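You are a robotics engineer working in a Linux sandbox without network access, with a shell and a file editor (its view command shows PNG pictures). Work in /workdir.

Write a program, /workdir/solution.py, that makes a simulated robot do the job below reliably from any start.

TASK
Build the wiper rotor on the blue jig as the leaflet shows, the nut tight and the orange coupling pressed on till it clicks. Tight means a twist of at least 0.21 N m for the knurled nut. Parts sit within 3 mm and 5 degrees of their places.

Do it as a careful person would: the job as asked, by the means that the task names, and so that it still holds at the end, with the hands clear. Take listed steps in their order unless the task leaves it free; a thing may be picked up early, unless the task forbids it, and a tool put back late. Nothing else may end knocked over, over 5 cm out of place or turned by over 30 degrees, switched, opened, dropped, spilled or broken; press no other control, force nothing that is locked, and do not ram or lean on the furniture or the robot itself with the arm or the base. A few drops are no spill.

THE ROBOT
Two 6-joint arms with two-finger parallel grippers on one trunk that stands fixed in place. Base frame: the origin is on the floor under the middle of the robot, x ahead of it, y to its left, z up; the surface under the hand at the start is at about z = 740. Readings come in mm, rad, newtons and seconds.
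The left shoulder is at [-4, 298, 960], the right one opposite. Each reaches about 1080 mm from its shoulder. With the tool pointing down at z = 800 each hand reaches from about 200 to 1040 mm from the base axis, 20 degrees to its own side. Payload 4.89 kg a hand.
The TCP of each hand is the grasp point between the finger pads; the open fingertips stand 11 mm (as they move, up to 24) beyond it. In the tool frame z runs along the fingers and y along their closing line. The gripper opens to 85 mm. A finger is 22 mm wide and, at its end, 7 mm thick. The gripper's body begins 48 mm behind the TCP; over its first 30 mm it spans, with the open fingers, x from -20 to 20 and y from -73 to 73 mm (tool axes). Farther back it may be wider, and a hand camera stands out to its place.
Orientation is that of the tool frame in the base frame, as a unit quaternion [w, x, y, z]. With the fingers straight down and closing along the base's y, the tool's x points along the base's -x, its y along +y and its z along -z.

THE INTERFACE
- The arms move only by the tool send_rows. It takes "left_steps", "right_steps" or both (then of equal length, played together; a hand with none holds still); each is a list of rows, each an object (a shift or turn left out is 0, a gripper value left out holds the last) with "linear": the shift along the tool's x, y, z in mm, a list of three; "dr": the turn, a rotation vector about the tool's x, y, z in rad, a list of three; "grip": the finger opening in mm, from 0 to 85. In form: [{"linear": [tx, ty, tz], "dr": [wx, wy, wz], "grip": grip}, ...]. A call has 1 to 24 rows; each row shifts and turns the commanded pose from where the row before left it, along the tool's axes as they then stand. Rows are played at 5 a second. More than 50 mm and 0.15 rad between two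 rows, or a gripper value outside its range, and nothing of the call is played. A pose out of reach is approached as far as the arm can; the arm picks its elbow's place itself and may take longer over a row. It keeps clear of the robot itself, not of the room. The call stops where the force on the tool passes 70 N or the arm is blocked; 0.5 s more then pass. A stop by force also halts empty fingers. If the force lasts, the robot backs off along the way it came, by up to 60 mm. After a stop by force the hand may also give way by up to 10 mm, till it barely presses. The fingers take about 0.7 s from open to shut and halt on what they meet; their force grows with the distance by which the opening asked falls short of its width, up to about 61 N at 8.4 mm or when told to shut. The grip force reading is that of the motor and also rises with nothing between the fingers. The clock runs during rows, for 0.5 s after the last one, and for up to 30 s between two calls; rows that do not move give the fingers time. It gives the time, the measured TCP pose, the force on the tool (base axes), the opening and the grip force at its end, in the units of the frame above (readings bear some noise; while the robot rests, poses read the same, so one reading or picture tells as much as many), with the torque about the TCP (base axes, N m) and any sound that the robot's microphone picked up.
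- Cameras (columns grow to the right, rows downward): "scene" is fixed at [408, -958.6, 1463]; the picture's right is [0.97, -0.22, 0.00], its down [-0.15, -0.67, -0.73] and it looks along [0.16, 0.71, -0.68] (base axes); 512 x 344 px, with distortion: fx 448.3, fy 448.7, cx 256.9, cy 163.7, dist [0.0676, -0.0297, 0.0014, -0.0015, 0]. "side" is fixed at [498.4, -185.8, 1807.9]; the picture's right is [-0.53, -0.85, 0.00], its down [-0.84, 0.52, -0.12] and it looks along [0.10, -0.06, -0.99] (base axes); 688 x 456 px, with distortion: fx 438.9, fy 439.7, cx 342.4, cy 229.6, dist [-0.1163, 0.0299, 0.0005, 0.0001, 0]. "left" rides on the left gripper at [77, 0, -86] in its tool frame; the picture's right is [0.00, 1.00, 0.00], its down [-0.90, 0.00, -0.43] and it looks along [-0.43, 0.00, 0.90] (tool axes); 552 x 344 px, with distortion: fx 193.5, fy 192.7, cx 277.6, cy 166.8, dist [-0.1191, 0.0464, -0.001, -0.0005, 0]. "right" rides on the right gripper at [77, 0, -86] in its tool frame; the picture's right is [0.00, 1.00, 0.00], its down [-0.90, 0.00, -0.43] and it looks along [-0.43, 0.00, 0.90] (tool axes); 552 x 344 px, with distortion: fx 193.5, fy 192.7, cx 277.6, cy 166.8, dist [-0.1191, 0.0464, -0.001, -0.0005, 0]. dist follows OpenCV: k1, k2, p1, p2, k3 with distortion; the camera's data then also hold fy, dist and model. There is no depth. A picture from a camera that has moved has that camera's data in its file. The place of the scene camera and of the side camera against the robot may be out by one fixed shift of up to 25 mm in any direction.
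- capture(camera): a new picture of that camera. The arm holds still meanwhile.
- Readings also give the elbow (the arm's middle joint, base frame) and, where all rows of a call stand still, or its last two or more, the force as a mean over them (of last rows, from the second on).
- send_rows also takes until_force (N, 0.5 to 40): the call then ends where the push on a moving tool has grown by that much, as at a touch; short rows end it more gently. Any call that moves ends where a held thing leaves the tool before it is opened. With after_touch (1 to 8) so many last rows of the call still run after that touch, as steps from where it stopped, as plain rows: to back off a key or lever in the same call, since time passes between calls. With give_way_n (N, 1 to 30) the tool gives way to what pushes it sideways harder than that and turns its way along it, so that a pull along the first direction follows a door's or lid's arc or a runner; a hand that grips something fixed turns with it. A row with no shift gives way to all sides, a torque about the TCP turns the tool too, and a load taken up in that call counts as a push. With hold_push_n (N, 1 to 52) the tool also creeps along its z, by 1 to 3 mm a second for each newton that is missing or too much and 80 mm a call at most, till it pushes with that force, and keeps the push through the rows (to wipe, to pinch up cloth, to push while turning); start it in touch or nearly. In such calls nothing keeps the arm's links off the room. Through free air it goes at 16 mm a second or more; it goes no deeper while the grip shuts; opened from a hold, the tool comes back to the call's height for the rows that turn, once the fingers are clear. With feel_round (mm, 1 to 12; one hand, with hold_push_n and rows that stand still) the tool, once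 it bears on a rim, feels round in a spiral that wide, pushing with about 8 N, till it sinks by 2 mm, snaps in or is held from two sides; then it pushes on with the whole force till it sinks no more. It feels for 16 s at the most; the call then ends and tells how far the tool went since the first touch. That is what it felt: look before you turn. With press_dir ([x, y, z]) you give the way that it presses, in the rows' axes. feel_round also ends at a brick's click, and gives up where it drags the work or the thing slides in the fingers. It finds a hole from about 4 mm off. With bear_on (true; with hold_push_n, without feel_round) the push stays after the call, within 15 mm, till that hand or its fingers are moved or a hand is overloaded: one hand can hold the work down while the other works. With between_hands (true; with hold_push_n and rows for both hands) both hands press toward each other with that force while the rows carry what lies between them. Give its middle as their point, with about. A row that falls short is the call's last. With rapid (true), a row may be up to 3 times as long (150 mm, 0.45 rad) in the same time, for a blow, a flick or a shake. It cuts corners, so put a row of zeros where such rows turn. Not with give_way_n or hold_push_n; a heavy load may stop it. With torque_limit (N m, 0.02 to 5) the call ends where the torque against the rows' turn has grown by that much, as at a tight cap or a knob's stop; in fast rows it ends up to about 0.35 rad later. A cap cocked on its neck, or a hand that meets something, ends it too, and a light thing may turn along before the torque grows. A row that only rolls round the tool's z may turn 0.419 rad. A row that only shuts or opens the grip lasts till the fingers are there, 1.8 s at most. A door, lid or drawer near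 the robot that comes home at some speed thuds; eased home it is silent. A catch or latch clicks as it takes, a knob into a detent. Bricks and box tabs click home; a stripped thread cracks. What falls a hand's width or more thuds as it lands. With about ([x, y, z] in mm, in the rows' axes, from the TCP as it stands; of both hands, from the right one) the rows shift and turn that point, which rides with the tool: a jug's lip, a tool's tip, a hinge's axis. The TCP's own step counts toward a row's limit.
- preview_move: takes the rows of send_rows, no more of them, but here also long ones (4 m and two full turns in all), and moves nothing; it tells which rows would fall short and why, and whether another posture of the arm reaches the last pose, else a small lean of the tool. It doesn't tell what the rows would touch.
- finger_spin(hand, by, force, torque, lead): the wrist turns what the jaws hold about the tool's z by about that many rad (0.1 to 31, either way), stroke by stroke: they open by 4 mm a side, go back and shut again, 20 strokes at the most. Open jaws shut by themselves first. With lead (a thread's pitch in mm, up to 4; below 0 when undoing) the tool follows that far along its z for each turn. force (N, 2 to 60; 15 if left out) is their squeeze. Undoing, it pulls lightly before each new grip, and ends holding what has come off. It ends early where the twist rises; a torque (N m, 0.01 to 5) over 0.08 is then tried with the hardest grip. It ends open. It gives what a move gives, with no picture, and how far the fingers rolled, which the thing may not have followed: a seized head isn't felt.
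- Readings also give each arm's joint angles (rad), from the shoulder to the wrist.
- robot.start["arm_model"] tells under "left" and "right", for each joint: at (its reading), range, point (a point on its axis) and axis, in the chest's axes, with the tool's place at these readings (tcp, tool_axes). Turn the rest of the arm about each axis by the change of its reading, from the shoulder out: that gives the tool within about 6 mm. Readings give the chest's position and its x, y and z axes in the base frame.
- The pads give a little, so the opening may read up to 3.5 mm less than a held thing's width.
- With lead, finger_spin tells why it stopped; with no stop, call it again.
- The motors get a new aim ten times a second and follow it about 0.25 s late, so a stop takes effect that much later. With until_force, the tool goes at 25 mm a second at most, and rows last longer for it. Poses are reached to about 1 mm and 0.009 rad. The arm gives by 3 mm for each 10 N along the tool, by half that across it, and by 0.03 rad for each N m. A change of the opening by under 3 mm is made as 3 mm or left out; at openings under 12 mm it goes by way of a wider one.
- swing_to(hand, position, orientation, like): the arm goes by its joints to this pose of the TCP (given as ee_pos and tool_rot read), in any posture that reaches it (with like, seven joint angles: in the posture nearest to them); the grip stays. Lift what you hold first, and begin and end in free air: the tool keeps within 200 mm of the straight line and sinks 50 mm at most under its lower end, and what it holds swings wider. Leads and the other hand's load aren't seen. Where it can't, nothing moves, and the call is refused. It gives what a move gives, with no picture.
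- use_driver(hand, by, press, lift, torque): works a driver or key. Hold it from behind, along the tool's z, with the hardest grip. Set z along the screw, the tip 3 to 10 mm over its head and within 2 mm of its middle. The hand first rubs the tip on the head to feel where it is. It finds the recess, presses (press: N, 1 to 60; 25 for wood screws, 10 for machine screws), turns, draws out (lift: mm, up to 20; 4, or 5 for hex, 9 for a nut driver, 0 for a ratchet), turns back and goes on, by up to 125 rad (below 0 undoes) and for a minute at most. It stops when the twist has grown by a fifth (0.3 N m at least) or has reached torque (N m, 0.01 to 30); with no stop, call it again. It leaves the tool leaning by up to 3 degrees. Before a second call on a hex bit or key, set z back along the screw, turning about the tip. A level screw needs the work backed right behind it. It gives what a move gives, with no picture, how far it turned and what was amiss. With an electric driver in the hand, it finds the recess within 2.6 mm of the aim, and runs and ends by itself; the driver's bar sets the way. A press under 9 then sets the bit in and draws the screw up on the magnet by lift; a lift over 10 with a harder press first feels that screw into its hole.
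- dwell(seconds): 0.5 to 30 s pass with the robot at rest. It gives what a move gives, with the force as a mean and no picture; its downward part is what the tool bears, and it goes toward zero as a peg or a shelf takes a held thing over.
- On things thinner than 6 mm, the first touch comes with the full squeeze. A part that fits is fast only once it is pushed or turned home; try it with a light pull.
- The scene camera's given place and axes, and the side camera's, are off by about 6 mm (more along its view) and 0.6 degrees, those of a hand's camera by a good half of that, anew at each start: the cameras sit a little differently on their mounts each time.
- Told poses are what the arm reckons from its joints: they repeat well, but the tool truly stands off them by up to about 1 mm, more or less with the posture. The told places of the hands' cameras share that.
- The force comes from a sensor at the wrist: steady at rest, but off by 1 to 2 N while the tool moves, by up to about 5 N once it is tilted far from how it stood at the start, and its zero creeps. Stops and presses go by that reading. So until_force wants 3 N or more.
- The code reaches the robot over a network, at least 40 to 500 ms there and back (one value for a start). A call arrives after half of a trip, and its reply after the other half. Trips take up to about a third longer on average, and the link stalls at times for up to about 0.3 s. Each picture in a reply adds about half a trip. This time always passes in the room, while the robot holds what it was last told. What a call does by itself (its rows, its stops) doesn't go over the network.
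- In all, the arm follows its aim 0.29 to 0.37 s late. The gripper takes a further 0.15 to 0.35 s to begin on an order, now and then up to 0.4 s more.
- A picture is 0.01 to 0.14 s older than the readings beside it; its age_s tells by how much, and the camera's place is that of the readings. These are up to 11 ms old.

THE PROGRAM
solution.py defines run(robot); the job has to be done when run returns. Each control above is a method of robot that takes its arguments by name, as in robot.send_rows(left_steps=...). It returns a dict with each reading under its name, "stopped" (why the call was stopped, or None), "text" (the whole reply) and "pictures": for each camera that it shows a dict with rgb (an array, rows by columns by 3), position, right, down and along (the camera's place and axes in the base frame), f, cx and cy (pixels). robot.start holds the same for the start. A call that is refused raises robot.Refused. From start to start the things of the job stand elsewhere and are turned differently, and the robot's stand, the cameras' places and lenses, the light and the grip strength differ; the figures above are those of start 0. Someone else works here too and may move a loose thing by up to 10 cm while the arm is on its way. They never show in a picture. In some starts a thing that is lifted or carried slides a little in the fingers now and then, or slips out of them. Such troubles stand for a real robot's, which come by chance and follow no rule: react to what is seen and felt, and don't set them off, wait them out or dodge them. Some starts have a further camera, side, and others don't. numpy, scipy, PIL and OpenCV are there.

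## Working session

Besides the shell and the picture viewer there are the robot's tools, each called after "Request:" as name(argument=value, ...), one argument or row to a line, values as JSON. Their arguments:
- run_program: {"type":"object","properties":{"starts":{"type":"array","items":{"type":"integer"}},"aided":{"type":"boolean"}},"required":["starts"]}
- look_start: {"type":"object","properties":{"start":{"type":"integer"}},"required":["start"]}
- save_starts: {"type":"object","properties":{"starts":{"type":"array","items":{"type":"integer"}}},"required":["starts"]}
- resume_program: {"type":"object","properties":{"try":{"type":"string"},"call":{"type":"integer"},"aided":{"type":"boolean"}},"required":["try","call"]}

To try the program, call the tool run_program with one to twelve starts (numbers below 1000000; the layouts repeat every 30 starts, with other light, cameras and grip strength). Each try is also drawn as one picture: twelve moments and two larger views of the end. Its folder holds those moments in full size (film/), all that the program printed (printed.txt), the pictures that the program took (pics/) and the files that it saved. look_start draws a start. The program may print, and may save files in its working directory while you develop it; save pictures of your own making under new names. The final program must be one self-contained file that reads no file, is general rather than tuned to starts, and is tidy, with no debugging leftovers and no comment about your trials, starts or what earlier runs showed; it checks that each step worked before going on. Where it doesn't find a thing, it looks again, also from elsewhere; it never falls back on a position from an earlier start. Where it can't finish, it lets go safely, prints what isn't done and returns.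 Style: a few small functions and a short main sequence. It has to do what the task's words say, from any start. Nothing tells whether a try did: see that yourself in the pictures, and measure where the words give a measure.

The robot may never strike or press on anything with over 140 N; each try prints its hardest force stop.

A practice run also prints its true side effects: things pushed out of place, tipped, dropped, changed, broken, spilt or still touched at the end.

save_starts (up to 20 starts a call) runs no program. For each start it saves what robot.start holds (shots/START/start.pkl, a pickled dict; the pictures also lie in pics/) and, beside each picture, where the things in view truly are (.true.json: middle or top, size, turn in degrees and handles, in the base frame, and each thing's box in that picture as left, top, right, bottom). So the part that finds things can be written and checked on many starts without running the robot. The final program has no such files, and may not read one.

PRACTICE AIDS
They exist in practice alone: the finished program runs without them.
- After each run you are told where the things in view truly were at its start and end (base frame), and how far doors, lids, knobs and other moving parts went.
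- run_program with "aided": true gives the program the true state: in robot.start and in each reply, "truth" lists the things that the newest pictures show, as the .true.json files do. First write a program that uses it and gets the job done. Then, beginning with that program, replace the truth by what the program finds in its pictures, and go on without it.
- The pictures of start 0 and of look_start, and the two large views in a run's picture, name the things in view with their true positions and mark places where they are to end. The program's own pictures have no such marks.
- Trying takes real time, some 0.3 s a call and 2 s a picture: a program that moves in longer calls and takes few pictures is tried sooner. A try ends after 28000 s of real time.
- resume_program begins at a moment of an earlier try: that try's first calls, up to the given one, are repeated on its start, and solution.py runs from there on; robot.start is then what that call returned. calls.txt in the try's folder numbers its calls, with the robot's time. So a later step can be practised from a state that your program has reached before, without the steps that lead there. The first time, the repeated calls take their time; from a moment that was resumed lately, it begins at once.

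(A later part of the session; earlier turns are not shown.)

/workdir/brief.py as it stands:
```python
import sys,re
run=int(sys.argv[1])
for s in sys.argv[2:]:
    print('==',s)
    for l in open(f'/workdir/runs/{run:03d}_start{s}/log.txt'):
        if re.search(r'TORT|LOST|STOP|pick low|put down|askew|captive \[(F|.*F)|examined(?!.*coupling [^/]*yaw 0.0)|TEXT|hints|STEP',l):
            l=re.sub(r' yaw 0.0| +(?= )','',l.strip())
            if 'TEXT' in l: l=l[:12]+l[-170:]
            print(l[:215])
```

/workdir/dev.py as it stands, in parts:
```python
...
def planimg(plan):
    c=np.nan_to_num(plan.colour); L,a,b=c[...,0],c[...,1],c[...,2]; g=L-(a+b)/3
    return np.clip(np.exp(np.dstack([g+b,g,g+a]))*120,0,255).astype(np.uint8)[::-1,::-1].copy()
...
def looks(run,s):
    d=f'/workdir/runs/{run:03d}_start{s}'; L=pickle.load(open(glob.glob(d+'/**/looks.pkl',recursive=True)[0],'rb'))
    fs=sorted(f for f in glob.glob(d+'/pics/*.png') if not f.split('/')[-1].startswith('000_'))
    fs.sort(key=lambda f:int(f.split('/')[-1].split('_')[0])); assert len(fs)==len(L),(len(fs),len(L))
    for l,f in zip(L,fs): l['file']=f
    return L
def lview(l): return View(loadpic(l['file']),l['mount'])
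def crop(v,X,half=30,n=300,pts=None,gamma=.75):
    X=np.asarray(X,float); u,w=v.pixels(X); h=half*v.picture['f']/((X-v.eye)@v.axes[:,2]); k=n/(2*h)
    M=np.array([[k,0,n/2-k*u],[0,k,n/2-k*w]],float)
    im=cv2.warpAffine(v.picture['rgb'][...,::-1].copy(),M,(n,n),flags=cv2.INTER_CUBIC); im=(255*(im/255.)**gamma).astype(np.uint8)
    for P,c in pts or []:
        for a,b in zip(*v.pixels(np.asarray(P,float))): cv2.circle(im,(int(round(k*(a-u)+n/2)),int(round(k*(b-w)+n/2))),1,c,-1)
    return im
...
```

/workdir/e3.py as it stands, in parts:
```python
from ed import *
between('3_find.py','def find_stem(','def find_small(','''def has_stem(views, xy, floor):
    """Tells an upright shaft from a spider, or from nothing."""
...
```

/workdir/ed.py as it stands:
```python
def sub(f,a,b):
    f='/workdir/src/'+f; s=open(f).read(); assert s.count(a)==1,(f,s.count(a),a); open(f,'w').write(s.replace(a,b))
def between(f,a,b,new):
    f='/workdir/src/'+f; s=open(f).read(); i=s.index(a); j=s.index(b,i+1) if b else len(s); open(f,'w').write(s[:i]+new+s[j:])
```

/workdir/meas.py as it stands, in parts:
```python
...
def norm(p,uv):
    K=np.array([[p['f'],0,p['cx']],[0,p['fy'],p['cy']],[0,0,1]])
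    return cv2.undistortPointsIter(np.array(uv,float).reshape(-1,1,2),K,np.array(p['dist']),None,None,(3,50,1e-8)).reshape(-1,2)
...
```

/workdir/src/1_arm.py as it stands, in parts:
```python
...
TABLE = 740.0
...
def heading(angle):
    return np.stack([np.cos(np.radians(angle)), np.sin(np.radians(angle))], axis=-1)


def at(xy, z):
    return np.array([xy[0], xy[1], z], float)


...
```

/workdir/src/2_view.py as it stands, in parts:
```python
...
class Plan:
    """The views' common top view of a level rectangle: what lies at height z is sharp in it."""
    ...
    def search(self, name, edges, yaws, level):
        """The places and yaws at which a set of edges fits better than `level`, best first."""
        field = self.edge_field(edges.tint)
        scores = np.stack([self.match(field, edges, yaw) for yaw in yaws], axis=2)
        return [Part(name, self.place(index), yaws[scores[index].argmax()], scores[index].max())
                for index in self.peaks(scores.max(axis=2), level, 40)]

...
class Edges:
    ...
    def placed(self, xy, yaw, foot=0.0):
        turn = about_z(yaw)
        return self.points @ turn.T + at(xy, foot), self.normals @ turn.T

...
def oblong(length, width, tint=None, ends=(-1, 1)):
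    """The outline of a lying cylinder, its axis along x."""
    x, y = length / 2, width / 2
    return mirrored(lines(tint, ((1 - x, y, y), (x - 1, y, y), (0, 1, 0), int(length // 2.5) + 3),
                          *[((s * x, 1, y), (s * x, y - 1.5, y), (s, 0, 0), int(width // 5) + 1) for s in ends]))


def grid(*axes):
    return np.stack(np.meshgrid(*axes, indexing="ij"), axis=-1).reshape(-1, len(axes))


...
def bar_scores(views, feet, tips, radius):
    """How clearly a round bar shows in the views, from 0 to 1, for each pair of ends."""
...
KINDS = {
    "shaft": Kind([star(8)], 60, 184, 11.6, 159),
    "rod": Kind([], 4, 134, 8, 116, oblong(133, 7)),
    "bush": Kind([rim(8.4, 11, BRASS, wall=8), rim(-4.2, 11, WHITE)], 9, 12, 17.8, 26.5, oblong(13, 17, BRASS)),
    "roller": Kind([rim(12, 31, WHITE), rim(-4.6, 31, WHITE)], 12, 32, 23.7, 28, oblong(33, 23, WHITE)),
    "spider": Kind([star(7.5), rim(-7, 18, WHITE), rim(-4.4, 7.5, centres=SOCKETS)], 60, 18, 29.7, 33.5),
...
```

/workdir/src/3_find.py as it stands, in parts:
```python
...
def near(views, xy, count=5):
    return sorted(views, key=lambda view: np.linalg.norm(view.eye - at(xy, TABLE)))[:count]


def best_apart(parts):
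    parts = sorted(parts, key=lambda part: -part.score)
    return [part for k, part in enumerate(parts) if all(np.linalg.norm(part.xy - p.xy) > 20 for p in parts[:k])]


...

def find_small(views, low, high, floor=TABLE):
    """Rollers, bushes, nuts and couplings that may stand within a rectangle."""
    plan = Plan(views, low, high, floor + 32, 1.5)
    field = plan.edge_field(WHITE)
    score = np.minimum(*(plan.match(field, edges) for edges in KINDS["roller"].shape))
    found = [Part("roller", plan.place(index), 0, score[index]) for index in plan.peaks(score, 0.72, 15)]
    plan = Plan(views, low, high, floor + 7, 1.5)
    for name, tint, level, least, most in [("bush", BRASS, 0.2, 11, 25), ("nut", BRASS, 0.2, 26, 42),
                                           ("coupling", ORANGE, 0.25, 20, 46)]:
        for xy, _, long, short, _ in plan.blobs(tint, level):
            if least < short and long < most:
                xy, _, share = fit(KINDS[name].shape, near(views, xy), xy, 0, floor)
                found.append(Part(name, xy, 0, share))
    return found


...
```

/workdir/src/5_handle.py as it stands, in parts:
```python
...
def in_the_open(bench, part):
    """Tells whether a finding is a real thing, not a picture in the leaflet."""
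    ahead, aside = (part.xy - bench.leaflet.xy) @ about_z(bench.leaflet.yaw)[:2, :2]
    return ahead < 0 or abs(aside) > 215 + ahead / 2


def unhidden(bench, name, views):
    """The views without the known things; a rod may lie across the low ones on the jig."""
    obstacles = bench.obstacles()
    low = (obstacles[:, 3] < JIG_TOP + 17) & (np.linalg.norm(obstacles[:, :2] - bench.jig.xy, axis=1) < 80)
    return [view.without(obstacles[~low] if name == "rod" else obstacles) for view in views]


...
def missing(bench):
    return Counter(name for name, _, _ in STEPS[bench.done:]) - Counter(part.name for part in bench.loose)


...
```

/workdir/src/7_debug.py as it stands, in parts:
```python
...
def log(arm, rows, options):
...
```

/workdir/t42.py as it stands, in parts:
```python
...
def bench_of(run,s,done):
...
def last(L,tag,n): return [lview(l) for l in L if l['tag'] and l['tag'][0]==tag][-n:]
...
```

Request:
run_program(
  starts=[122,145,130,131,133,134,137,139],
)

```text
start 122: the program ran to its end; ended at 157 s after 108 calls; force stops 0; side effects: none; picture: runs/029_start122/film.png
truly, at the start (base frame, mm): rotor shaft middle [590.0, -140.0, 832.0], turned 141.0 degrees; guide rod middle [865.0, -205.0, 811.0], turned -90.0 degrees; thrust bush middle [859.0, -370.0, 746.0], turned 67.0 degrees; wiper roller middle [685.0, -489.0, 756.0], turned 71.0 degrees; wiper roller middle [820.0, -229.0, 756.0], turned 15.0 degrees; wiper roller middle [556.0, -348.0, 756.0], turned 137.0 degrees; guide rod middle [865.0, -250.0, 811.0], turned -90.0 degrees; thrust bush middle [676.0, -544.0, 746.0], turned -76.0 degrees; wiper roller middle [827.0, -603.0, 756.0], turned 67.0 degrees; wiper roller middle [710.0, -370.0, 756.0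], turned -159.0 degrees; wiper roller middle [809.0, -543.0, 756.0], turned 3.0 degrees; guide rod middle [865.0, -295.0, 811.0], turned -90.0 degrees; thrust bush middle [864.0, -124.0, 746.0], turned 57.0 degrees; wiper roller middle [663.0, -614.0, 756.0], turned 69.0 degrees; wiper roller middle [768.0, -341.0, 756.0], turned -44.0 degrees; wiper roller middle [611.0, -617.0, 756.0], turned 92.0 degrees
truly, at the end (base frame, mm): rotor shaft middle [719.0, -261.0, 842.0], turned 150.0 degrees; guide rod middle [865.0, -205.0, 811.0], turned -90.0 degrees; thrust bush middle [859.0, -370.0, 746.0], turned 67.0 degrees; wiper roller middle [685.0, -489.0, 756.0], turned 71.0 degrees; wiper roller middle [795.0, -410.0, 756.0], turned -8.0 degrees; wiper roller middle [556.0, -348.0, 756.0], turned 137.0 degrees; guide rod middle [865.0, -250.0, 811.0], turned -90.0 degrees; thrust bush middle [676.0, -544.0, 746.0], turned -76.0 degrees; wiper roller middle [827.0, -603.0, 756.0], turned 67.0 degrees; wiper roller middle [710.0, -370.0, 756.0], turned -159.0 degrees; wiper roller middle [809.0, -543.0, 756.0], turned 3.0 degrees; guide rod middle [865.0, -295.0, 811.0], turned -90.0 degrees; thrust bush middle [864.0, -124.0, 746.0], turned 57.0 degrees; wiper roller middle [663.0, -614.0, 756.0], turned 69.0 degrees; wiper roller middle [768.0, -341.0, 756.0], turned -44.0 degrees; wiper roller middle [611.0, -617.0, 756.0], turned 92.0 degrees
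It seems that the shaft was let fall for practice; looking again.
Stopped: practice ends here.  Not done: rod, rod, rod, bush, bush, bush, roller, roller, roller, roller, roller, roller, roller, roller, roller, spider, disc, nut, coupling

start 145: the program ran to its end; ended at 545 s after 327 calls; force stops 0; side effects: none; picture: runs/029_start145/film.png
truly, at the start (base frame, mm): rotor shaft middle [596.0, 52.0, 832.0], turned -97.0 degrees; guide rod middle [865.0, -255.0, 811.0], turned -90.0 degrees; thrust bush middle [651.0, -487.0, 746.0], turned -34.0 degrees; wiper roller middle [701.0, -441.0, 756.0], turned 129.0 degrees; wiper roller middle [781.0, -443.0, 756.0], turned -98.0 degrees; wiper roller middle [640.0, -419.0, 756.0], turned -145.0 degrees; guide rod middle [865.0, -300.0, 811.0], turned -90.0 degrees; thrust bush middle [664.0, -562.0, 746.0], turned 125.0 degrees; wiper roller middle [812.0, -388.0, 756.0], turned 46.0 degrees; wiper roller middle [905.0, -608.0, 756.0], turned -37.0 degrees; wiper roller middle [699.0, -653.0, 756.0], turned -148.0 degrees; guide rod middle [865.0, -345.0, 811.0], turned -90.0 degrees; thrust bush middle [788.0, -500.0, 746.0], turned 150.0 degrees; wiper roller middle [634.0, -280.0, 756.0], turned 35.0 degrees; wiper roller middle [844.0, -619.0, 756.0], turned 36.0 degrees; wiper roller middle [589.0, -347.0, 756.0], turned -120.0 degrees
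truly, at the end (base frame, mm): rotor shaft middle [609.0, -298.0, 776.0], turned -91.0 degrees; guide rod middle [865.0, -255.0, 811.0], turned -90.0 degrees; thrust bush middle [651.0, -487.0, 746.0], turned -34.0 degrees; wiper roller middle [701.0, -441.0, 756.0], turned 129.0 degrees; wiper roller middle [781.0, -443.0, 756.0], turned -98.0 degrees; wiper roller middle [640.0, -419.0, 756.0], turned -145.0 degrees; guide rod middle [865.0, -300.0, 811.0], turned -90.0 degrees; thrust bush middle [664.0, -562.0, 746.0], turned 125.0 degrees; wiper roller middle [812.0, -388.0, 756.0], turned 46.0 degrees; wiper roller middle [905.0, -608.0, 756.0], turned -37.0 degrees; wiper roller middle [699.0, -653.0, 756.0], turned -148.0 degrees; guide rod middle [865.0, -345.0, 811.0], turned -90.0 degrees; thrust bush middle [788.0, -500.0, 746.0], turned 150.0 degrees; wiper roller middle [643.0, -163.0, 756.0], turned 90.0 degrees; wiper roller middle [844.0, -619.0, 756.0], turned 36.0 degrees; wiper roller middle [589.0, -347.0, 756.0], turned -120.0 degrees
It seems that the shaft was let fall for practice; looking again.
It seems that the shaft was let fall for practice; looking again.
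It seems that the shaft was let fall for practice; looking again.
It seems that the shaft was let fall for practice; looking again.
Stopped: no shaft was found.  Not done: shaft, rod, rod, rod, bush, bush, bush, roller, roller, roller, roller, roller, roller, roller, roller, roller, spider, disc, nut, coupling

start 130: the program crashed; ended at 268 s after 186 calls; force stops 0; side effects: none; picture: runs/029_start130/film.png
truly, at the start (base frame, mm): rotor shaft middle [477.0, -241.0, 832.0], turned -23.0 degrees; guide rod middle [815.0, -155.0, 811.0], turned -90.0 degrees; thrust bush middle [598.0, -379.0, 746.0], turned 147.0 degrees; wiper roller middle [779.0, -508.0, 756.0], turned 23.0 degrees; wiper roller middle [576.0, -268.0, 756.0], turned 62.0 degrees; wiper roller middle [739.0, -354.0, 756.0], turned -122.0 degrees; guide rod middle [815.0, -200.0, 811.0], turned -90.0 degrees; thrust bush middle [628.0, -67.0, 746.0], turned -22.0 degrees; wiper roller middle [579.0, -122.0, 756.0], turned -62.0 degrees; wiper roller middle [573.0, -214.0, 756.0], turned -78.0 degrees; wiper roller middle [653.0, -419.0, 756.0], turned 125.0 degrees; guide rod middle [815.0, -245.0, 811.0], turned -90.0 degrees; thrust bush middle [767.0, -54.0, 746.0], turned 127.0 degrees; wiper roller middle [809.0, -398.0, 756.0], turned 125.0 degrees; wiper roller middle [616.0, -498.0, 756.0], turned 132.0 degrees; wiper roller middle [603.0, -339.0, 756.0], turned 175.0 degrees
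truly, at the end (base frame, mm): rotor shaft middle [644.0, -173.0, 846.0], turned 30.0 degrees; guide rod middle [815.0, -155.0, 811.0], turned -90.0 degrees; thrust bush middle [598.0, -379.0, 746.0], turned 147.0 degrees; wiper roller middle [779.0, -508.0, 756.0], turned 23.0 degrees; wiper roller middle [576.0, -268.0, 756.0], turned 62.0 degrees; wiper roller middle [739.0, -354.0, 756.0], turned -122.0 degrees; guide rod middle [815.0, -200.0, 811.0], turned -90.0 degrees; thrust bush middle [628.0, -67.0, 746.0], turned -22.0 degrees; wiper roller middle [579.0, -122.0, 756.0], turned -62.0 degrees; wiper roller middle [573.0, -214.0, 756.0], turned -78.0 degrees; wiper roller middle [653.0, -419.0, 756.0], turned 125.0 degrees; guide rod middle [815.0, -245.0, 811.0], turned -90.0 degrees; thrust bush middle [767.0, -54.0, 746.0], turned 127.0 degrees; wiper roller middle [809.0, -398.0, 756.0], turned 125.0 degrees; wiper roller middle [616.0, -498.0, 756.0], turned 132.0 degrees; wiper roller middle [603.0, -339.0, 756.0], turned 175.0 degrees
It seems that the disc slipped out of the fingers; looking again.
It seems that the shaft was let fall for practice; looking again.
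Traceback (most recent call last):
  File "solution.py", line 1436, in run
    fit_next(bench)
    ~~~~~~~~^^^^^^^
  File "solution.py", line 1520, in fit_next
    _fit_next(bench)
    ~~~~~~~~~^^^^^^^
  File "solution.py", line 1398, in fit_next
    survey(bench)
    ~~~~~~^^^^^^^
  File "solution.py", line 967, in survey
    find_fallen(bench, views)
    ~~~~~~~~~~~^^^^^^^^^^^^^^
  File "solution.py", line 931, in find_fallen
    note("askew", *bench.loose[-1:])  # DBG
    ~~~~^^^^^^^^^^^^^^^^^^^^^^^^^^^^
  File "solution.py", line 1459, in note
    print("#%d" % _LOG["call"], *[short(x) for x in things], file=f)
                                  ~~~~~^^^
  File "solution.py", line 1456, in short
    return "%s %s yaw %.1f sc %.2f" % (x.name + {"upright": "", "lying": "/L", "inverted": "/I"}[x.pose], np.round(x.xy, 1), x.yaw, x.score)
                                                ~~~~~~~~~~~~~~~~~~~~~~~~~~~~~~~~~~~~~~~~~~~~~~~~^^^^^^^^
KeyError: 'askew'

start 131: the program crashed; ended at 282 s after 192 calls; force stops 0; side effects: none; picture: runs/029_start131/film.png
truly, at the start (base frame, mm): rotor shaft middle [405.0, 12.0, 832.0], turned 66.0 degrees; guide rod middle [715.0, -255.0, 811.0], turned -90.0 degrees; thrust bush middle [702.0, -178.0, 746.0], turned -41.0 degrees; wiper roller middle [360.0, -311.0, 756.0], turned -67.0 degrees; wiper roller middle [615.0, -525.0, 756.0], turned 138.0 degrees; wiper roller middle [358.0, -408.0, 756.0], turned 66.0 degrees; guide rod middle [715.0, -300.0, 811.0], turned -90.0 degrees; thrust bush middle [504.0, -518.0, 746.0], turned 11.0 degrees; wiper roller middle [445.0, -263.0, 756.0], turned 23.0 degrees; wiper roller middle [446.0, -536.0, 756.0], turned 167.0 degrees; wiper roller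 middle [499.0, -577.0, 756.0], turned 154.0 degrees; guide rod middle [715.0, -345.0, 811.0], turned -90.0 degrees; thrust bush middle [629.0, -442.0, 746.0], turned 144.0 degrees; wiper roller middle [579.0, -646.0, 756.0], turned -22.0 degrees; wiper roller middle [572.0, -395.0, 756.0], turned -48.0 degrees; wiper roller middle [719.0, -464.0, 756.0], turned 119.0 degrees
truly, at the end (base frame, mm): rotor shaft middle [552.0, -229.0, 842.0], turned 15.0 degrees; guide rod middle [715.0, -255.0, 811.0], turned -90.0 degrees; thrust bush middle [702.0, -178.0, 746.0], turned -41.0 degrees; wiper roller middle [360.0, -311.0, 756.0], turned -67.0 degrees; wiper roller middle [615.0, -525.0, 756.0], turned 138.0 degrees; wiper roller middle [358.0, -408.0, 756.0], turned 66.0 degrees; guide rod middle [715.0, -300.0, 811.0], turned -90.0 degrees; thrust bush middle [504.0, -518.0, 746.0], turned 11.0 degrees; wiper roller middle [445.0, -263.0, 756.0], turned 23.0 degrees; wiper roller middle [446.0, -536.0, 756.0], turned 167.0 degrees; wiper roller middle [499.0, -577.0, 756.0], turned 154.0 degrees; guide rod middle [715.0, -345.0, 811.0], turned -90.0 degrees; thrust bush middle [629.0, -442.0, 746.0], turned 144.0 degrees; wiper roller middle [579.0, -646.0, 756.0], turned -22.0 degrees; wiper roller middle [572.0, -395.0, 756.0], turned -48.0 degrees; wiper roller middle [719.0, -464.0, 756.0], turned 119.0 degrees
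It seems that the shaft was let fall for practice; looking again.
It seems that the shaft was let fall for practice; looking again.
Traceback (most recent call last):
  File "solution.py", line 1436, in run
    fit_next(bench)
    ~~~~~~~~^^^^^^^
  File "solution.py", line 1520, in fit_next
    _fit_next(bench)
    ~~~~~~~~~^^^^^^^
  File "solution.py", line 1398, in fit_next
    survey(bench)
    ~~~~~~^^^^^^^
  File "solution.py", line 967, in survey
    find_fallen(bench, views)
    ~~~~~~~~~~~^^^^^^^^^^^^^^
  File "solution.py", line 931, in find_fallen
    note("askew", *bench.loose[-1:])  # DBG
    ~~~~^^^^^^^^^^^^^^^^^^^^^^^^^^^^
  File "solution.py", line 1459, in note
    print("#%d" % _LOG["call"], *[short(x) for x in things], file=f)
                                  ~~~~~^^^
  File "solution.py", line 1456, in short
    return "%s %s yaw %.1f sc %.2f" % (x.name + {"upright": "", "lying": "/L", "inverted": "/I"}[x.pose], np.round(x.xy, 1), x.yaw, x.score)
                                                ~~~~~~~~~~~~~~~~~~~~~~~~~~~~~~~~~~~~~~~~~~~~~~~~^^^^^^^^
KeyError: 'askew'

start 133: the program crashed; ended at 425 s after 238 calls; force stops 0; side effects: none; picture: runs/029_start133/film.png
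truly, at the start (base frame, mm): rotor shaft middle [425.0, -97.0, 832.0], turned -117.0 degrees; guide rod middle [815.0, -155.0, 811.0], turned -90.0 degrees; thrust bush middle [750.0, -435.0, 746.0], turned 75.0 degrees; wiper roller middle [634.0, -116.0, 756.0], turned 88.0 degrees; wiper roller middle [685.0, -378.0, 756.0], turned -16.0 degrees; wiper roller middle [808.0, -398.0, 756.0], turned -107.0 degrees; guide rod middle [815.0, -200.0, 811.0], turned -90.0 degrees; thrust bush middle [768.0, -208.0, 746.0], turned -20.0 degrees; wiper roller middle [631.0, -477.0, 756.0], turned 161.0 degrees; wiper roller middle [748.0, -329.0, 756.0], turned -177.0 degrees; wiper roller middle [534.0, -480.0, 756.0], turned 79.0 degrees; guide rod middle [815.0, -245.0, 811.0], turned -90.0 degrees; thrust bush middle [763.0, -369.0, 746.0], turned 165.0 degrees; wiper roller middle [433.0, -284.0, 756.0], turned 107.0 degrees; wiper roller middle [721.0, -623.0, 756.0], turned -126.0 degrees; wiper roller middle [710.0, -515.0, 756.0], turned 77.0 degrees
truly, at the end (base frame, mm): rotor shaft middle [561.0, -155.0, 837.0], turned -99.0 degrees; guide rod middle [815.0, -155.0, 811.0], turned -90.0 degrees; thrust bush middle [750.0, -435.0, 746.0], turned 75.0 degrees; wiper roller middle [585.0, -79.0, 756.0], turned 170.0 degrees; wiper roller middle [685.0, -378.0, 756.0], turned -16.0 degrees; wiper roller middle [808.0, -398.0, 756.0], turned -107.0 degrees; guide rod middle [815.0, -200.0, 811.0], turned -90.0 degrees; thrust bush middle [744.0, -60.0, 746.0], turned 3.0 degrees; wiper roller middle [631.0, -477.0, 756.0], turned 161.0 degrees; wiper roller middle [748.0, -329.0, 756.0], turned -177.0 degrees; wiper roller middle [534.0, -480.0, 756.0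], turned 79.0 degrees; guide rod middle [815.0, -245.0, 811.0], turned -90.0 degrees; thrust bush middle [763.0, -369.0, 746.0], turned 165.0 degrees; wiper roller middle [433.0, -284.0, 756.0], turned 107.0 degrees; wiper roller middle [721.0, -623.0, 756.0], turned -126.0 degrees; wiper roller middle [710.0, -515.0, 756.0], turned 77.0 degrees
It seems that the shaft was let fall for practice; looking again.
Traceback (most recent call last):
  File "solution.py", line 1436, in run
    fit_next(bench)
    ~~~~~~~~^^^^^^^
  File "solution.py", line 1520, in fit_next
    _fit_next(bench)
    ~~~~~~~~~^^^^^^^
  File "solution.py", line 1398, in fit_next
    survey(bench)
    ~~~~~~^^^^^^^
  File "solution.py", line 967, in survey
    find_fallen(bench, views)
    ~~~~~~~~~~~^^^^^^^^^^^^^^
  File "solution.py", line 931, in find_fallen
    note("askew", *bench.loose[-1:])  # DBG
    ~~~~^^^^^^^^^^^^^^^^^^^^^^^^^^^^
  File "solution.py", line 1459, in note
    print("#%d" % _LOG["call"], *[short(x) for x in things], file=f)
                                  ~~~~~^^^
  File "solution.py", line 1456, in short
    return "%s %s yaw %.1f sc %.2f" % (x.name + {"upright": "", "lying": "/L", "inverted": "/I"}[x.pose], np.round(x.xy, 1), x.yaw, x.score)
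                                                ~~~~~~~~~~~~~~~~~~~~~~~~~~~~~~~~~~~~~~~~~~~~~~~~^^^^^^^^
KeyError: 'askew'

start 134: the program crashed; ended at 312 s after 245 calls; force stops 0; side effects: none; picture: runs/029_start134/film.png
truly, at the start (base frame, mm): rotor shaft middle [360.0, -231.0, 832.0], turned 24.0 degrees; guide rod middle [715.0, -205.0, 811.0], turned -90.0 degrees; thrust bush middle [437.0, -354.0, 746.0], turned 115.0 degrees; wiper roller middle [519.0, -496.0, 756.0], turned -68.0 degrees; wiper roller middle [563.0, -357.0, 756.0], turned -48.0 degrees; wiper roller middle [617.0, -526.0, 756.0], turned 66.0 degrees; guide rod middle [715.0, -250.0, 811.0], turned -90.0 degrees; thrust bush middle [610.0, -434.0, 746.0], turned 133.0 degrees; wiper roller middle [489.0, -354.0, 756.0], turned -157.0 degrees; wiper roller middle [383.0, -443.0, 756.0], turned -15.0 degrees; wiper roller middle [461.0, -218.0, 756.0], turned 84.0 degrees; guide rod middle [715.0, -295.0, 811.0], turned -90.0 degrees; thrust bush middle [480.0, -301.0, 746.0], turned 85.0 degrees; wiper roller middle [651.0, -336.0, 756.0], turned 15.0 degrees; wiper roller middle [469.0, -586.0, 756.0], turned 84.0 degrees; wiper roller middle [667.0, -507.0, 756.0], turned 56.0 degrees
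truly, at the end (base frame, mm): rotor shaft middle [547.0, -256.0, 850.0], turned 22.0 degrees; guide rod middle [715.0, -205.0, 811.0], turned -90.0 degrees; thrust bush middle [437.0, -354.0, 746.0], turned 115.0 degrees; wiper roller middle [519.0, -496.0, 756.0], turned -68.0 degrees; wiper roller middle [563.0, -357.0, 756.0], turned -48.0 degrees; wiper roller middle [617.0, -526.0, 756.0], turned 66.0 degrees; guide rod middle [715.0, -250.0, 811.0], turned -90.0 degrees; thrust bush middle [610.0, -434.0, 746.0], turned 133.0 degrees; wiper roller middle [489.0, -354.0, 756.0], turned -157.0 degrees; wiper roller middle [383.0, -443.0, 756.0], turned -15.0 degrees; wiper roller middle [461.0, -218.0, 756.0], turned 84.0 degrees; guide rod middle [715.0, -295.0, 811.0], turned -90.0 degrees; thrust bush middle [480.0, -301.0, 746.0], turned 85.0 degrees; wiper roller middle [651.0, -336.0, 756.0], turned 15.0 degrees; wiper roller middle [469.0, -586.0, 756.0], turned 84.0 degrees; wiper roller middle [667.0, -507.0, 756.0], turned 56.0 degrees
It seems that the shaft was let fall for practice; looking again.
It seems that the shaft was let fall for practice; looking again.
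It seems that the shaft was let fall for practice; looking again.
Traceback (most recent call last):
  File "solution.py", line 1436, in run
    fit_next(bench)
    ~~~~~~~~^^^^^^^
  File "solution.py", line 1520, in fit_next
    _fit_next(bench)
    ~~~~~~~~~^^^^^^^
  File "solution.py", line 1398, in fit_next
    survey(bench)
    ~~~~~~^^^^^^^
  File "solution.py", line 967, in survey
    find_fallen(bench, views)
    ~~~~~~~~~~~^^^^^^^^^^^^^^
  File "solution.py", line 931, in find_fallen
    note("askew", *bench.loose[-1:])  # DBG
    ~~~~^^^^^^^^^^^^^^^^^^^^^^^^^^^^
  File "solution.py", line 1459, in note
    print("#%d" % _LOG["call"], *[short(x) for x in things], file=f)
                                  ~~~~~^^^
  File "solution.py", line 1456, in short
    return "%s %s yaw %.1f sc %.2f" % (x.name + {"upright": "", "lying": "/L", "inverted": "/I"}[x.pose], np.round(x.xy, 1), x.yaw, x.score)
                                                ~~~~~~~~~~~~~~~~~~~~~~~~~~~~~~~~~~~~~~~~~~~~~~~~^^^^^^^^
KeyError: 'askew'

start 137: the program ran to its end; ended at 256 s after 160 calls; force stops 0; side effects: none; picture: runs/029_start137/film.png
truly, at the start (base frame, mm): rotor shaft middle [508.0, -73.0, 832.0], turned -174.0 degrees; guide rod middle [765.0, -155.0, 811.0], turned -90.0 degrees; thrust bush middle [420.0, -296.0, 746.0], turned 130.0 degrees; wiper roller middle [702.0, -389.0, 756.0], turned 110.0 degrees; wiper roller middle [733.0, -495.0, 756.0], turned 117.0 degrees; wiper roller middle [453.0, -433.0, 756.0], turned 36.0 degrees; guide rod middle [765.0, -200.0, 811.0], turned -90.0 degrees; thrust bush middle [496.0, -368.0, 746.0], turned 68.0 degrees; wiper roller middle [639.0, -405.0, 756.0], turned 70.0 degrees;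 wiper roller middle [391.0, -359.0, 756.0], turned 167.0 degrees; wiper roller middle [707.0, -325.0, 756.0], turned 104.0 degrees; guide rod middle [765.0, -245.0, 811.0], turned -90.0 degrees; thrust bush middle [550.0, -275.0, 746.0], turned 154.0 degrees; wiper roller middle [482.0, -549.0, 756.0], turned 73.0 degrees; wiper roller middle [518.0, -176.0, 756.0], turned -3.0 degrees; wiper roller middle [644.0, -346.0, 756.0], turned 55.0 degrees
truly, at the end (base frame, mm): rotor shaft middle [434.0, -188.0, 754.0], turned 87.0 degrees; guide rod middle [765.0, -155.0, 811.0], turned -90.0 degrees; thrust bush middle [420.0, -296.0, 746.0], turned 130.0 degrees; wiper roller middle [702.0, -389.0, 756.0], turned 110.0 degrees; wiper roller middle [733.0, -495.0, 756.0], turned 117.0 degrees; wiper roller middle [453.0, -433.0, 756.0], turned 36.0 degrees; guide rod middle [765.0, -200.0, 811.0], turned -90.0 degrees; thrust bush middle [496.0, -368.0, 746.0], turned 68.0 degrees; wiper roller middle [639.0, -405.0, 756.0], turned 70.0 degrees; wiper roller middle [391.0, -359.0, 756.0], turned 167.0 degrees; wiper roller middle [707.0, -325.0, 756.0], turned 104.0 degrees; guide rod middle [765.0, -245.0, 811.0], turned -90.0 degrees; thrust bush middle [550.0, -275.0, 746.0], turned 154.0 degrees; wiper roller middle [482.0, -549.0, 756.0], turned 73.0 degrees; wiper roller middle [500.0, -211.0, 756.0], turned -52.0 degrees; wiper roller middle [644.0, -346.0, 756.0], turned 55.0 degrees
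It seems that the shaft was let fall for practice; looking again.
Stopped: no shaft was found.  Not done: shaft, rod, rod, rod, bush, bush, bush, roller, roller, roller, roller, roller, roller, roller, roller, roller, spider, disc, nut, coupling

start 139: the program ran to its end; ended at 117 s after 76 calls; force stops 0; side effects: none; picture: runs/029_start139/film.png
truly, at the start (base frame, mm): rotor shaft middle [714.0, -126.0, 832.0], turned 4.0 degrees; guide rod middle [865.0, -255.0, 811.0], turned -90.0 degrees; thrust bush middle [556.0, -275.0, 746.0], turned 0.0 degrees; wiper roller middle [531.0, -231.0, 756.0], turned 53.0 degrees; wiper roller middle [622.0, -344.0, 756.0], turned -90.0 degrees; wiper roller middle [707.0, -409.0, 756.0], turned 27.0 degrees; guide rod middle [865.0, -300.0, 811.0], turned -90.0 degrees; thrust bush middle [489.0, -426.0, 746.0], turned 167.0 degrees; wiper roller middle [600.0, -203.0, 756.0], turned 115.0 degrees; wiper roller middle [708.0, -507.0, 756.0], turned 25.0 degrees; wiper roller middle [710.0, -688.0, 756.0], turned 178.0 degrees; guide rod middle [865.0, -345.0, 811.0], turned -90.0 degrees; thrust bush middle [751.0, -414.0, 746.0], turned -176.0 degrees; wiper roller middle [817.0, -492.0, 756.0], turned 164.0 degrees; wiper roller middle [741.0, -558.0, 756.0], turned -176.0 degrees; wiper roller middle [655.0, -498.0, 756.0], turned 105.0 degrees
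truly, at the end (base frame, mm): rotor shaft middle [719.0, -289.0, 842.0], turned 30.0 degrees; guide rod middle [865.0, -255.0, 811.0], turned -90.0 degrees; thrust bush middle [556.0, -275.0, 746.0], turned 0.0 degrees; wiper roller middle [531.0, -231.0, 756.0], turned 53.0 degrees; wiper roller middle [622.0, -344.0, 756.0], turned -90.0 degrees; wiper roller middle [707.0, -409.0, 756.0], turned 27.0 degrees; guide rod middle [865.0, -300.0, 811.0], turned -90.0 degrees; thrust bush middle [489.0, -426.0, 746.0], turned 167.0 degrees; wiper roller middle [600.0, -203.0, 756.0], turned 115.0 degrees; wiper roller middle [708.0, -507.0, 756.0], turned 25.0 degrees; wiper roller middle [710.0, -688.0, 756.0], turned 178.0 degrees; guide rod middle [865.0, -345.0, 811.0], turned -90.0 degrees; thrust bush middle [751.0, -414.0, 746.0], turned -176.0 degrees; wiper roller middle [817.0, -492.0, 756.0], turned 164.0 degrees; wiper roller middle [741.0, -558.0, 756.0], turned -176.0 degrees; wiper roller middle [655.0, -498.0, 756.0], turned 105.0 degrees
Stopped: practice ends here.  Not done: rod, rod, rod, bush, bush, bush, roller, roller, roller, roller, roller, roller, roller, roller, roller, spider, disc, nut, coupling
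```

```bash
cd /workdir && sed -i 's|"inverted": "/I"}|"inverted": "/I", "askew": "/A"}|' src/7_debug.py; python3 brief.py 29 145 137 130 131 133 134 | cut -c1-130; cat > t47.py <<'E'
from t42 import *
ims=[]
for s,c in ((145,(609,-298)),(137,(434,-188))):
    L=looks(29,s); V=last(L,'round',6); S=near(last(L,'survey',14),np.array(c),4); c=np.array(c,float)
    row=[crop(v,at(c,760),half=130,n=350) for v in S[:2]]
    row+=[planimg(Plan(last(L,'survey',14),c-131.25,c+131.25,TABLE+z,0.75)) for z in (12,26)]
    ims.append(np.hstack(row))
cv2.imwrite('v/a.png',np.vstack(ims))
E
python3 t47.py
```

```text
== 145
#49 STEP 0 shaft None 80.3
#58 TORTURE shaft [663.4, -145.1, 956.0]
#58 LOST the shaft was let fall for practice
#114 TORTURE shaft [679.7, -168.1, 955.9]
#114 LOST the shaft was let fall for practice
#170 TORTURE shaft [696.3, -213.4, 955.3]
#170 LOST the shaft was let fall for practice
#226 TORTURE shaft [726.3, -298.7, 956.6]
#226 LOST the shaft was let fall for practice
#302 askew coupling [ 573.1 -466.4] sc 0.80
#320 askew coupling [ 573.1 -466.4] sc 0.80
#320 STOPPED no shaft was found
== 137
#50 STEP 0 shaft None 70.5
#59 TORTURE shaft [626.5, -199.9, 956.6]
#59 LOST the shaft was let fall for practice
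#135 askew coupling [719.7 -91.9] sc 0.80
#153 askew coupling [719.7 -91.9] sc 0.80
#153 STOPPED no shaft was found
== 130
#50 STEP 0 shaft None 71.7
#57 put down disc upright [664.7, 38.62] 30.0 58.65
#62 LOST the disc slipped out of the fingers
#110 TORTURE shaft [674.9, -201.1, 955.8]
#110 LOST the shaft was let fall for practice
== 131
#50 STEP 0 shaft None 77.7
#59 TORTURE shaft [462.4, -82.6, 954.3]
#59 LOST the shaft was let fall for practice
#115 TORTURE shaft [554.0, -258.1, 953.9]
#115 LOST the shaft was let fall for practice
== 133
#50 STEP 0 shaft None 82.2
#50 pick low coupling/I [ 662.2 -291.3] sc 0.43 [659.32, -302.07, 767.68] 75 38 -52 25.7
#57 put down coupling lying [604.92, -338.72] -45.0 10.02
#85 put down roller upright [584.92, -78.72] 22.5 35.0
#100 put down bush upright [744.92, -58.72] 15.0 33.9
#115 put down disc upright [524.92, 201.28] 45.0 56.4
#123 pick low coupling/L [ 605.5 -332.3] yaw 317.7 sc 0.50 [613.72, -339.85, 767.68] 497.65 38 -52 25.7
#131 put down coupling upright [604.92, -338.72] -45.0 10.53
#162 TORTURE shaft [609.9, -172.2, 956.6]
#162 LOST the shaft was let fall for practice
== 134
#50 STEP 0 shaft None 69.1
#59 TORTURE shaft [435.6, -244.6, 955.8]
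#59 LOST the shaft was let fall for practice
#114 TORTURE shaft [350.2, -236.8, 956.5]
#114 LOST the shaft was let fall for practice
#170 TORTURE shaft [575.2, -249.5, 956.8]
#170 LOST the shaft was let fall for practice
```

View /workdir/v/a.png

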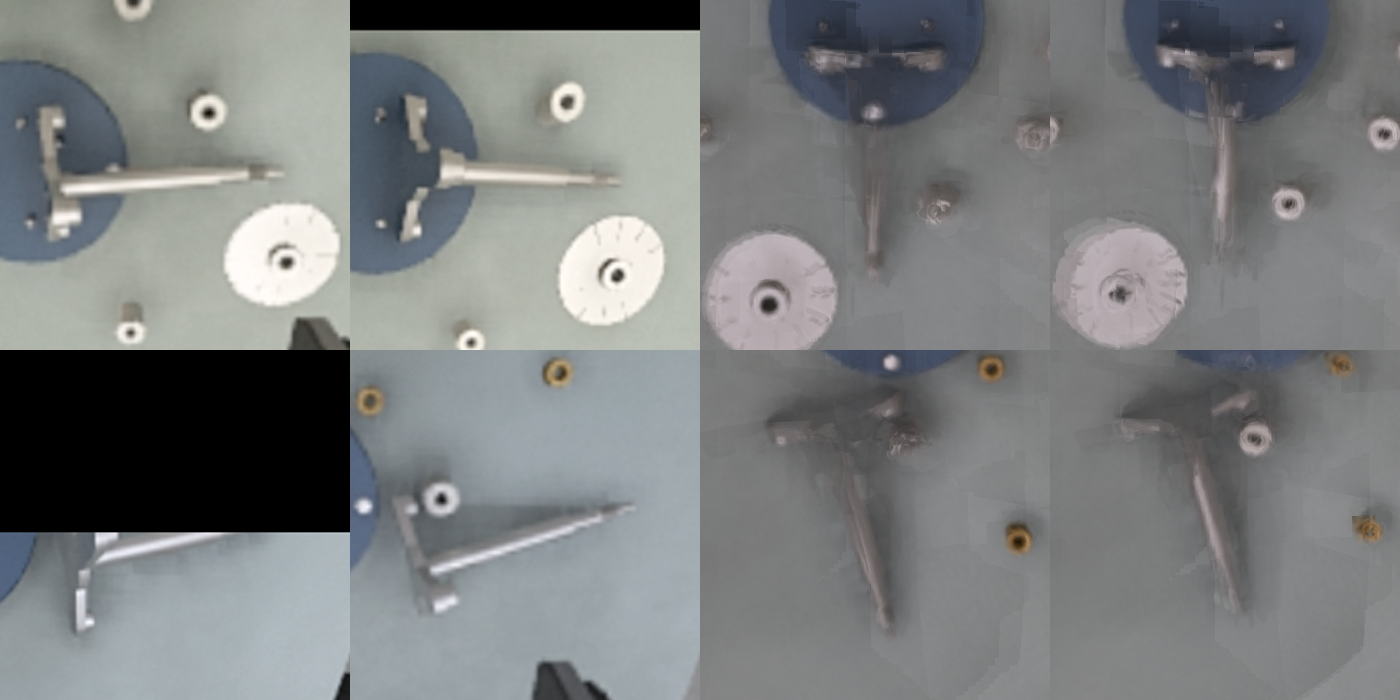

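```bash
cd /workdir && cat > e7.py <<'E'
from ed import *
sub('3_find.py','''def find_small(''','''def find_toppled(views, low, high):
    """Places within a rectangle where the shaft may lie, sloping from its foot down to its tip, the best first."""
    def stem(height):
        return np.column_stack([middles + (height - 92) * 0.98 * heading(yaws), TABLE + 4 + rise * (1 - height / 184)])

    along, aside, turn, back, rise = grid(range(-52, 53, 4), range(-3, 4), range(-4, 5, 2), (0, 180), (31, 41)).T
    found = [part for z in (TABLE + 20, TABLE + 30)
             for part in Plan(views, low, high, z, 1.5).search("shaft", oblong(70, 15), np.arange(0, 180, 5), 0.5)]
    found = best_apart(found)[:10]
    for part in found:
        yaws = part.yaw + turn + back
        middles = part.xy + along[:, None] * heading(yaws) + aside[:, None] * heading(yaws + 90)
        scores = np.minimum(*[bar_scores(near(views, part.xy), stem(a), stem(b), radius)
                              for a, b, radius in [(15, 122, 8), (130, 180, 5.3)]])
        part.xy, part.yaw, part.score, part.pose = middles[scores.argmax()], yaws[scores.argmax()], scores.max(), "lying"
    return best_apart(part for part in found if part.score > 0.1)


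def find_small(''')
E
python3 e7.py; cat > t48.py <<'E'
from t42 import *
for s,c in ((145,(609,-298)),(137,(434,-188))):
    L=looks(29,s); b=bench_of(29,s,0); b.loose=[p for p in b.loose if p.name!='shaft']; print(s,missing(b))
    for tag,n in (('survey',14),('round',6)):
        t=time.time(); V=unhidden(b,'shaft',last(L,tag,n)); low,high=b.jig.xy-(372,750),b.jig.xy+(453,490)
        print(tag,[(h.xy.round().tolist(),int(h.yaw),round(float(h.score),2),bool(in_the_open(b,h))) for h in find_toppled(V,low,high)][:6],time.time()-t)
E
python3 t48.py; grep -n "examined" runs/029_start133/log.txt | cut -c1-260
```

```text
145 Counter({'shaft': 1})
survey [([625.0, -297.0], 180, 0.59, True), ([359.0, -745.0], 266, 0.45, True)] 7.804485321044922
round [([619.0, -297.0], 180, 0.55, True)] 4.822164297103882
137 Counter({'shaft': 1})
survey [([430.0, -181.0], 193, 0.55, True), ([259.0, -654.0], 266, 0.46, True)] 7.593790531158447
round [([427.0, -181.0], 193, 0.55, True)] 5.723918914794922
6:#50 examined [661.61, -292.19] 850.0 coupling/L [ 662.1 -291. ] yaw 236.3 sc 0.27 coupling [ 662.  -292.3] yaw 0.0 sc 0.38 coupling/I [ 662.2 -291.3] yaw 0.0 sc 0.43 coupling [ 662.  -292.3] yaw 0.0 sc 0.39 coupling/I [ 662.2 -291.3] yaw 0.0 sc 0.43
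14:#78 examined [604.92, -338.72] 850.0 coupling/L [ 605.5 -332.3] yaw 317.7 sc 0.50 coupling [ 605.7 -332.2] yaw 0.0 sc 0.20 coupling/I [ 606.8 -332.5] yaw 0.0 sc 0.23 coupling [ 605.7 -332.2] yaw 0.0 sc 0.19 coupling/I [ 606.8 -332.5] yaw 0.0 sc 0.24
36:#153 examined [604.92, -338.72] 850.0 coupling/L [ 605.7 -337.6] yaw 224.3 sc 0.35 coupling [ 605.3 -337.5] yaw 0.0 sc 0.71 coupling/I [ 605.6 -337.7] yaw 0.0 sc 0.48 coupling [ 605.3 -337.5] yaw 0.0 sc 0.73 coupling/I [ 605.6 -337.7] yaw 0.0 sc 0.48
48:#209 examined [605.0, -337.21] 850.0 coupling/L [ 605.3 -337.2] yaw -2.1 sc 0.39 coupling [ 605.3 -337.6] yaw 0.0 sc 0.75 coupling/I [ 605.6 -337.8] yaw 0.0 sc 0.52 coupling [ 605.4 -337.6] yaw 0.0 sc 0.74 coupling/I [ 605.6 -337.8] yaw 0.0 sc 0.53
52:#238 examined [605.15, -337.86] 850.0 coupling/L [ 605.5 -337.9] yaw 49.2 sc 0.36 coupling [ 605.4 -337.6] yaw 0.0 sc 0.72 coupling/I [ 605.4 -337.9] yaw 0.0 sc 0.49 coupling [ 605.4 -337.5] yaw 0.0 sc 0.72 coupling/I [ 605.4 -337.9] yaw 0.0 sc 0.50
```

```bash
cd /workdir && cat > t49.py <<'E'
from t42 import *
L=looks(29,133); E=[l for l in L if l['tag'] and l['tag'][0]=='examine'][:3]
c=np.array([662,-292.3]); b=bench_of(29,133,0)
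row=[crop(lview(l),at(c,755),half=40,n=300,pts=[(KINDS['coupling'].shape[0].placed(c,0,TABLE)[0],(0,255,0))]) for l in E]
cv2.imwrite('v/a.png',np.hstack(row))
import glob,re
for f in sorted(glob.glob('runs/02[3-9]_start*/log.txt')):
    for l in open(f):
        if 'examined' in l and 'coupling' in l:
            g=lambda k:max([float(x) for x in re.findall(k+r' \[[^\]]*\] yaw [-\d.]+ sc ([-\d.]+)',l)] or [0])
            u,i,y=g('coupling'),g('coupling/I'),g('coupling/L')
            if u-max(i,y)<0.15: print(f[5:17],l.split()[0],u,i,y)
E
python3 t49.py
```

```text
023_start104 #335 0.61 0.49 0.36
023_start105 #43 0.54 0.4 0.33
023_start111 #50 0.57 0.48 0.35
023_start111 #632 0.66 0.53 0.34
023_start112 #49 0.61 0.59 0.33
023_start112 #688 0.6 0.55 0.36
025_start107 #60 0.17 0.2 0.39
025_start107 #96 0.28 0.22 0.64
025_start107 #117 0.32 0.3 0.55
025_start107 #138 0.27 0.25 0.62
026_start125 #576 0.65 0.54 0.34
026_start125 #632 0.63 0.55 0.35
026_start125 #872 0.63 0.53 0.36
026_start125 #925 0.64 0.55 0.4
026_start125 #1137 0.67 0.54 0.41
026_start125 #1243 0.66 0.56 0.38
026_start128 #992 0.7 0.56 0.36
026_start128 #1208 0.65 0.51 0.4
026_start128 #1262 0.7 0.57 0.38
027_start133 #50 0.37 0.43 0.44
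027_start133 #78 0.24 0.24 0.54
027_start133 #155 0.25 0.23 0.53
027_start136 #44 0.51 0.41 0.41
027_start136 #67 0.57 0.44 0.33
027_start136 #208 0.51 0.42 0.33
027_start136 #231 0.63 0.54 0.37
027_start136 #384 0.5 0.38 0.38
027_start136 #407 0.5 0.46 0.38
029_start133 #50 0.39 0.43 0.27
029_start133 #78 0.2 0.24 0.5
029_start134 #161 0.69 0.55 0.33
```

View /workdir/v/a.png

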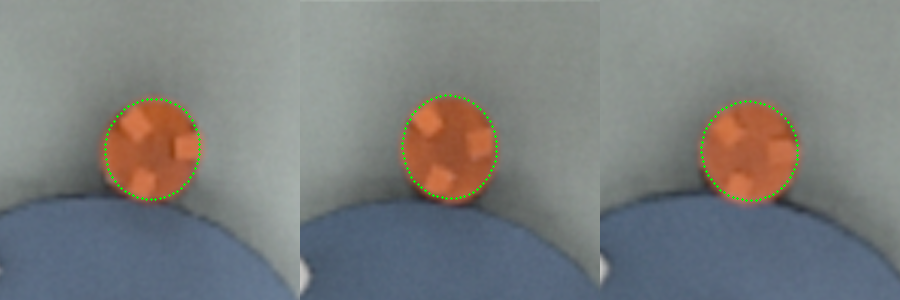

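```bash
cd /workdir && cat > t50.py <<'E'
from t42 import *
import glob
S=[]
for d in sorted(glob.glob('runs/02[0-9]_start*')):
    run,s=int(d[5:8]),int(d.split('start')[1])
    try: L=looks(run,s)
    except Exception as e: continue
    E=[l for l in L if l['tag'] and l['tag'][0]=='examine' and l['tag'][1]=='coupling']
    lines=[l for l in open(d+'/log.txt') if 'examined' in l and 'coupling' in l]
    seen=[]
    for ln in lines:
        call=int(ln.split()[0][1:]); V=[l for l in E if l['call']<=call][-3:]
        c=re.findall(r'coupling(/[LI])? \[ *([-\d.]+) +([-\d.]+) *\] yaw ([-\d.]+) sc ([-\d.]+)',ln)
        if len(V)<3 or not c: continue
        best=max(c,key=lambda t:float(t[4])); xy=np.array([float(best[1]),float(best[2])])
        if any(np.linalg.norm(xy-p)<2 and k==best[0] for p,k in seen): continue
        seen.append((xy,best[0])); S.append((run,s,call,best[0],xy,V,float(best[4])))
pickle.dump(S,open('coup.pkl','wb')); print(len(S))
ims=[]
for k,(run,s,call,p,xy,V,sc) in enumerate(S):
    im=crop(lview(V[0]),at(xy,760),half=24,n=100); cv2.putText(im,f'{k}{p}',(2,12),0,.45,(0,0,0),1); ims.append(im)
while len(ims)%13: ims.append(ims[0]*0)
cv2.imwrite('v/a.png',np.vstack([np.hstack(ims[i:i+13]) for i in range(0,len(ims),13)]))
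E
python3 t50.py
```

```text
58
```

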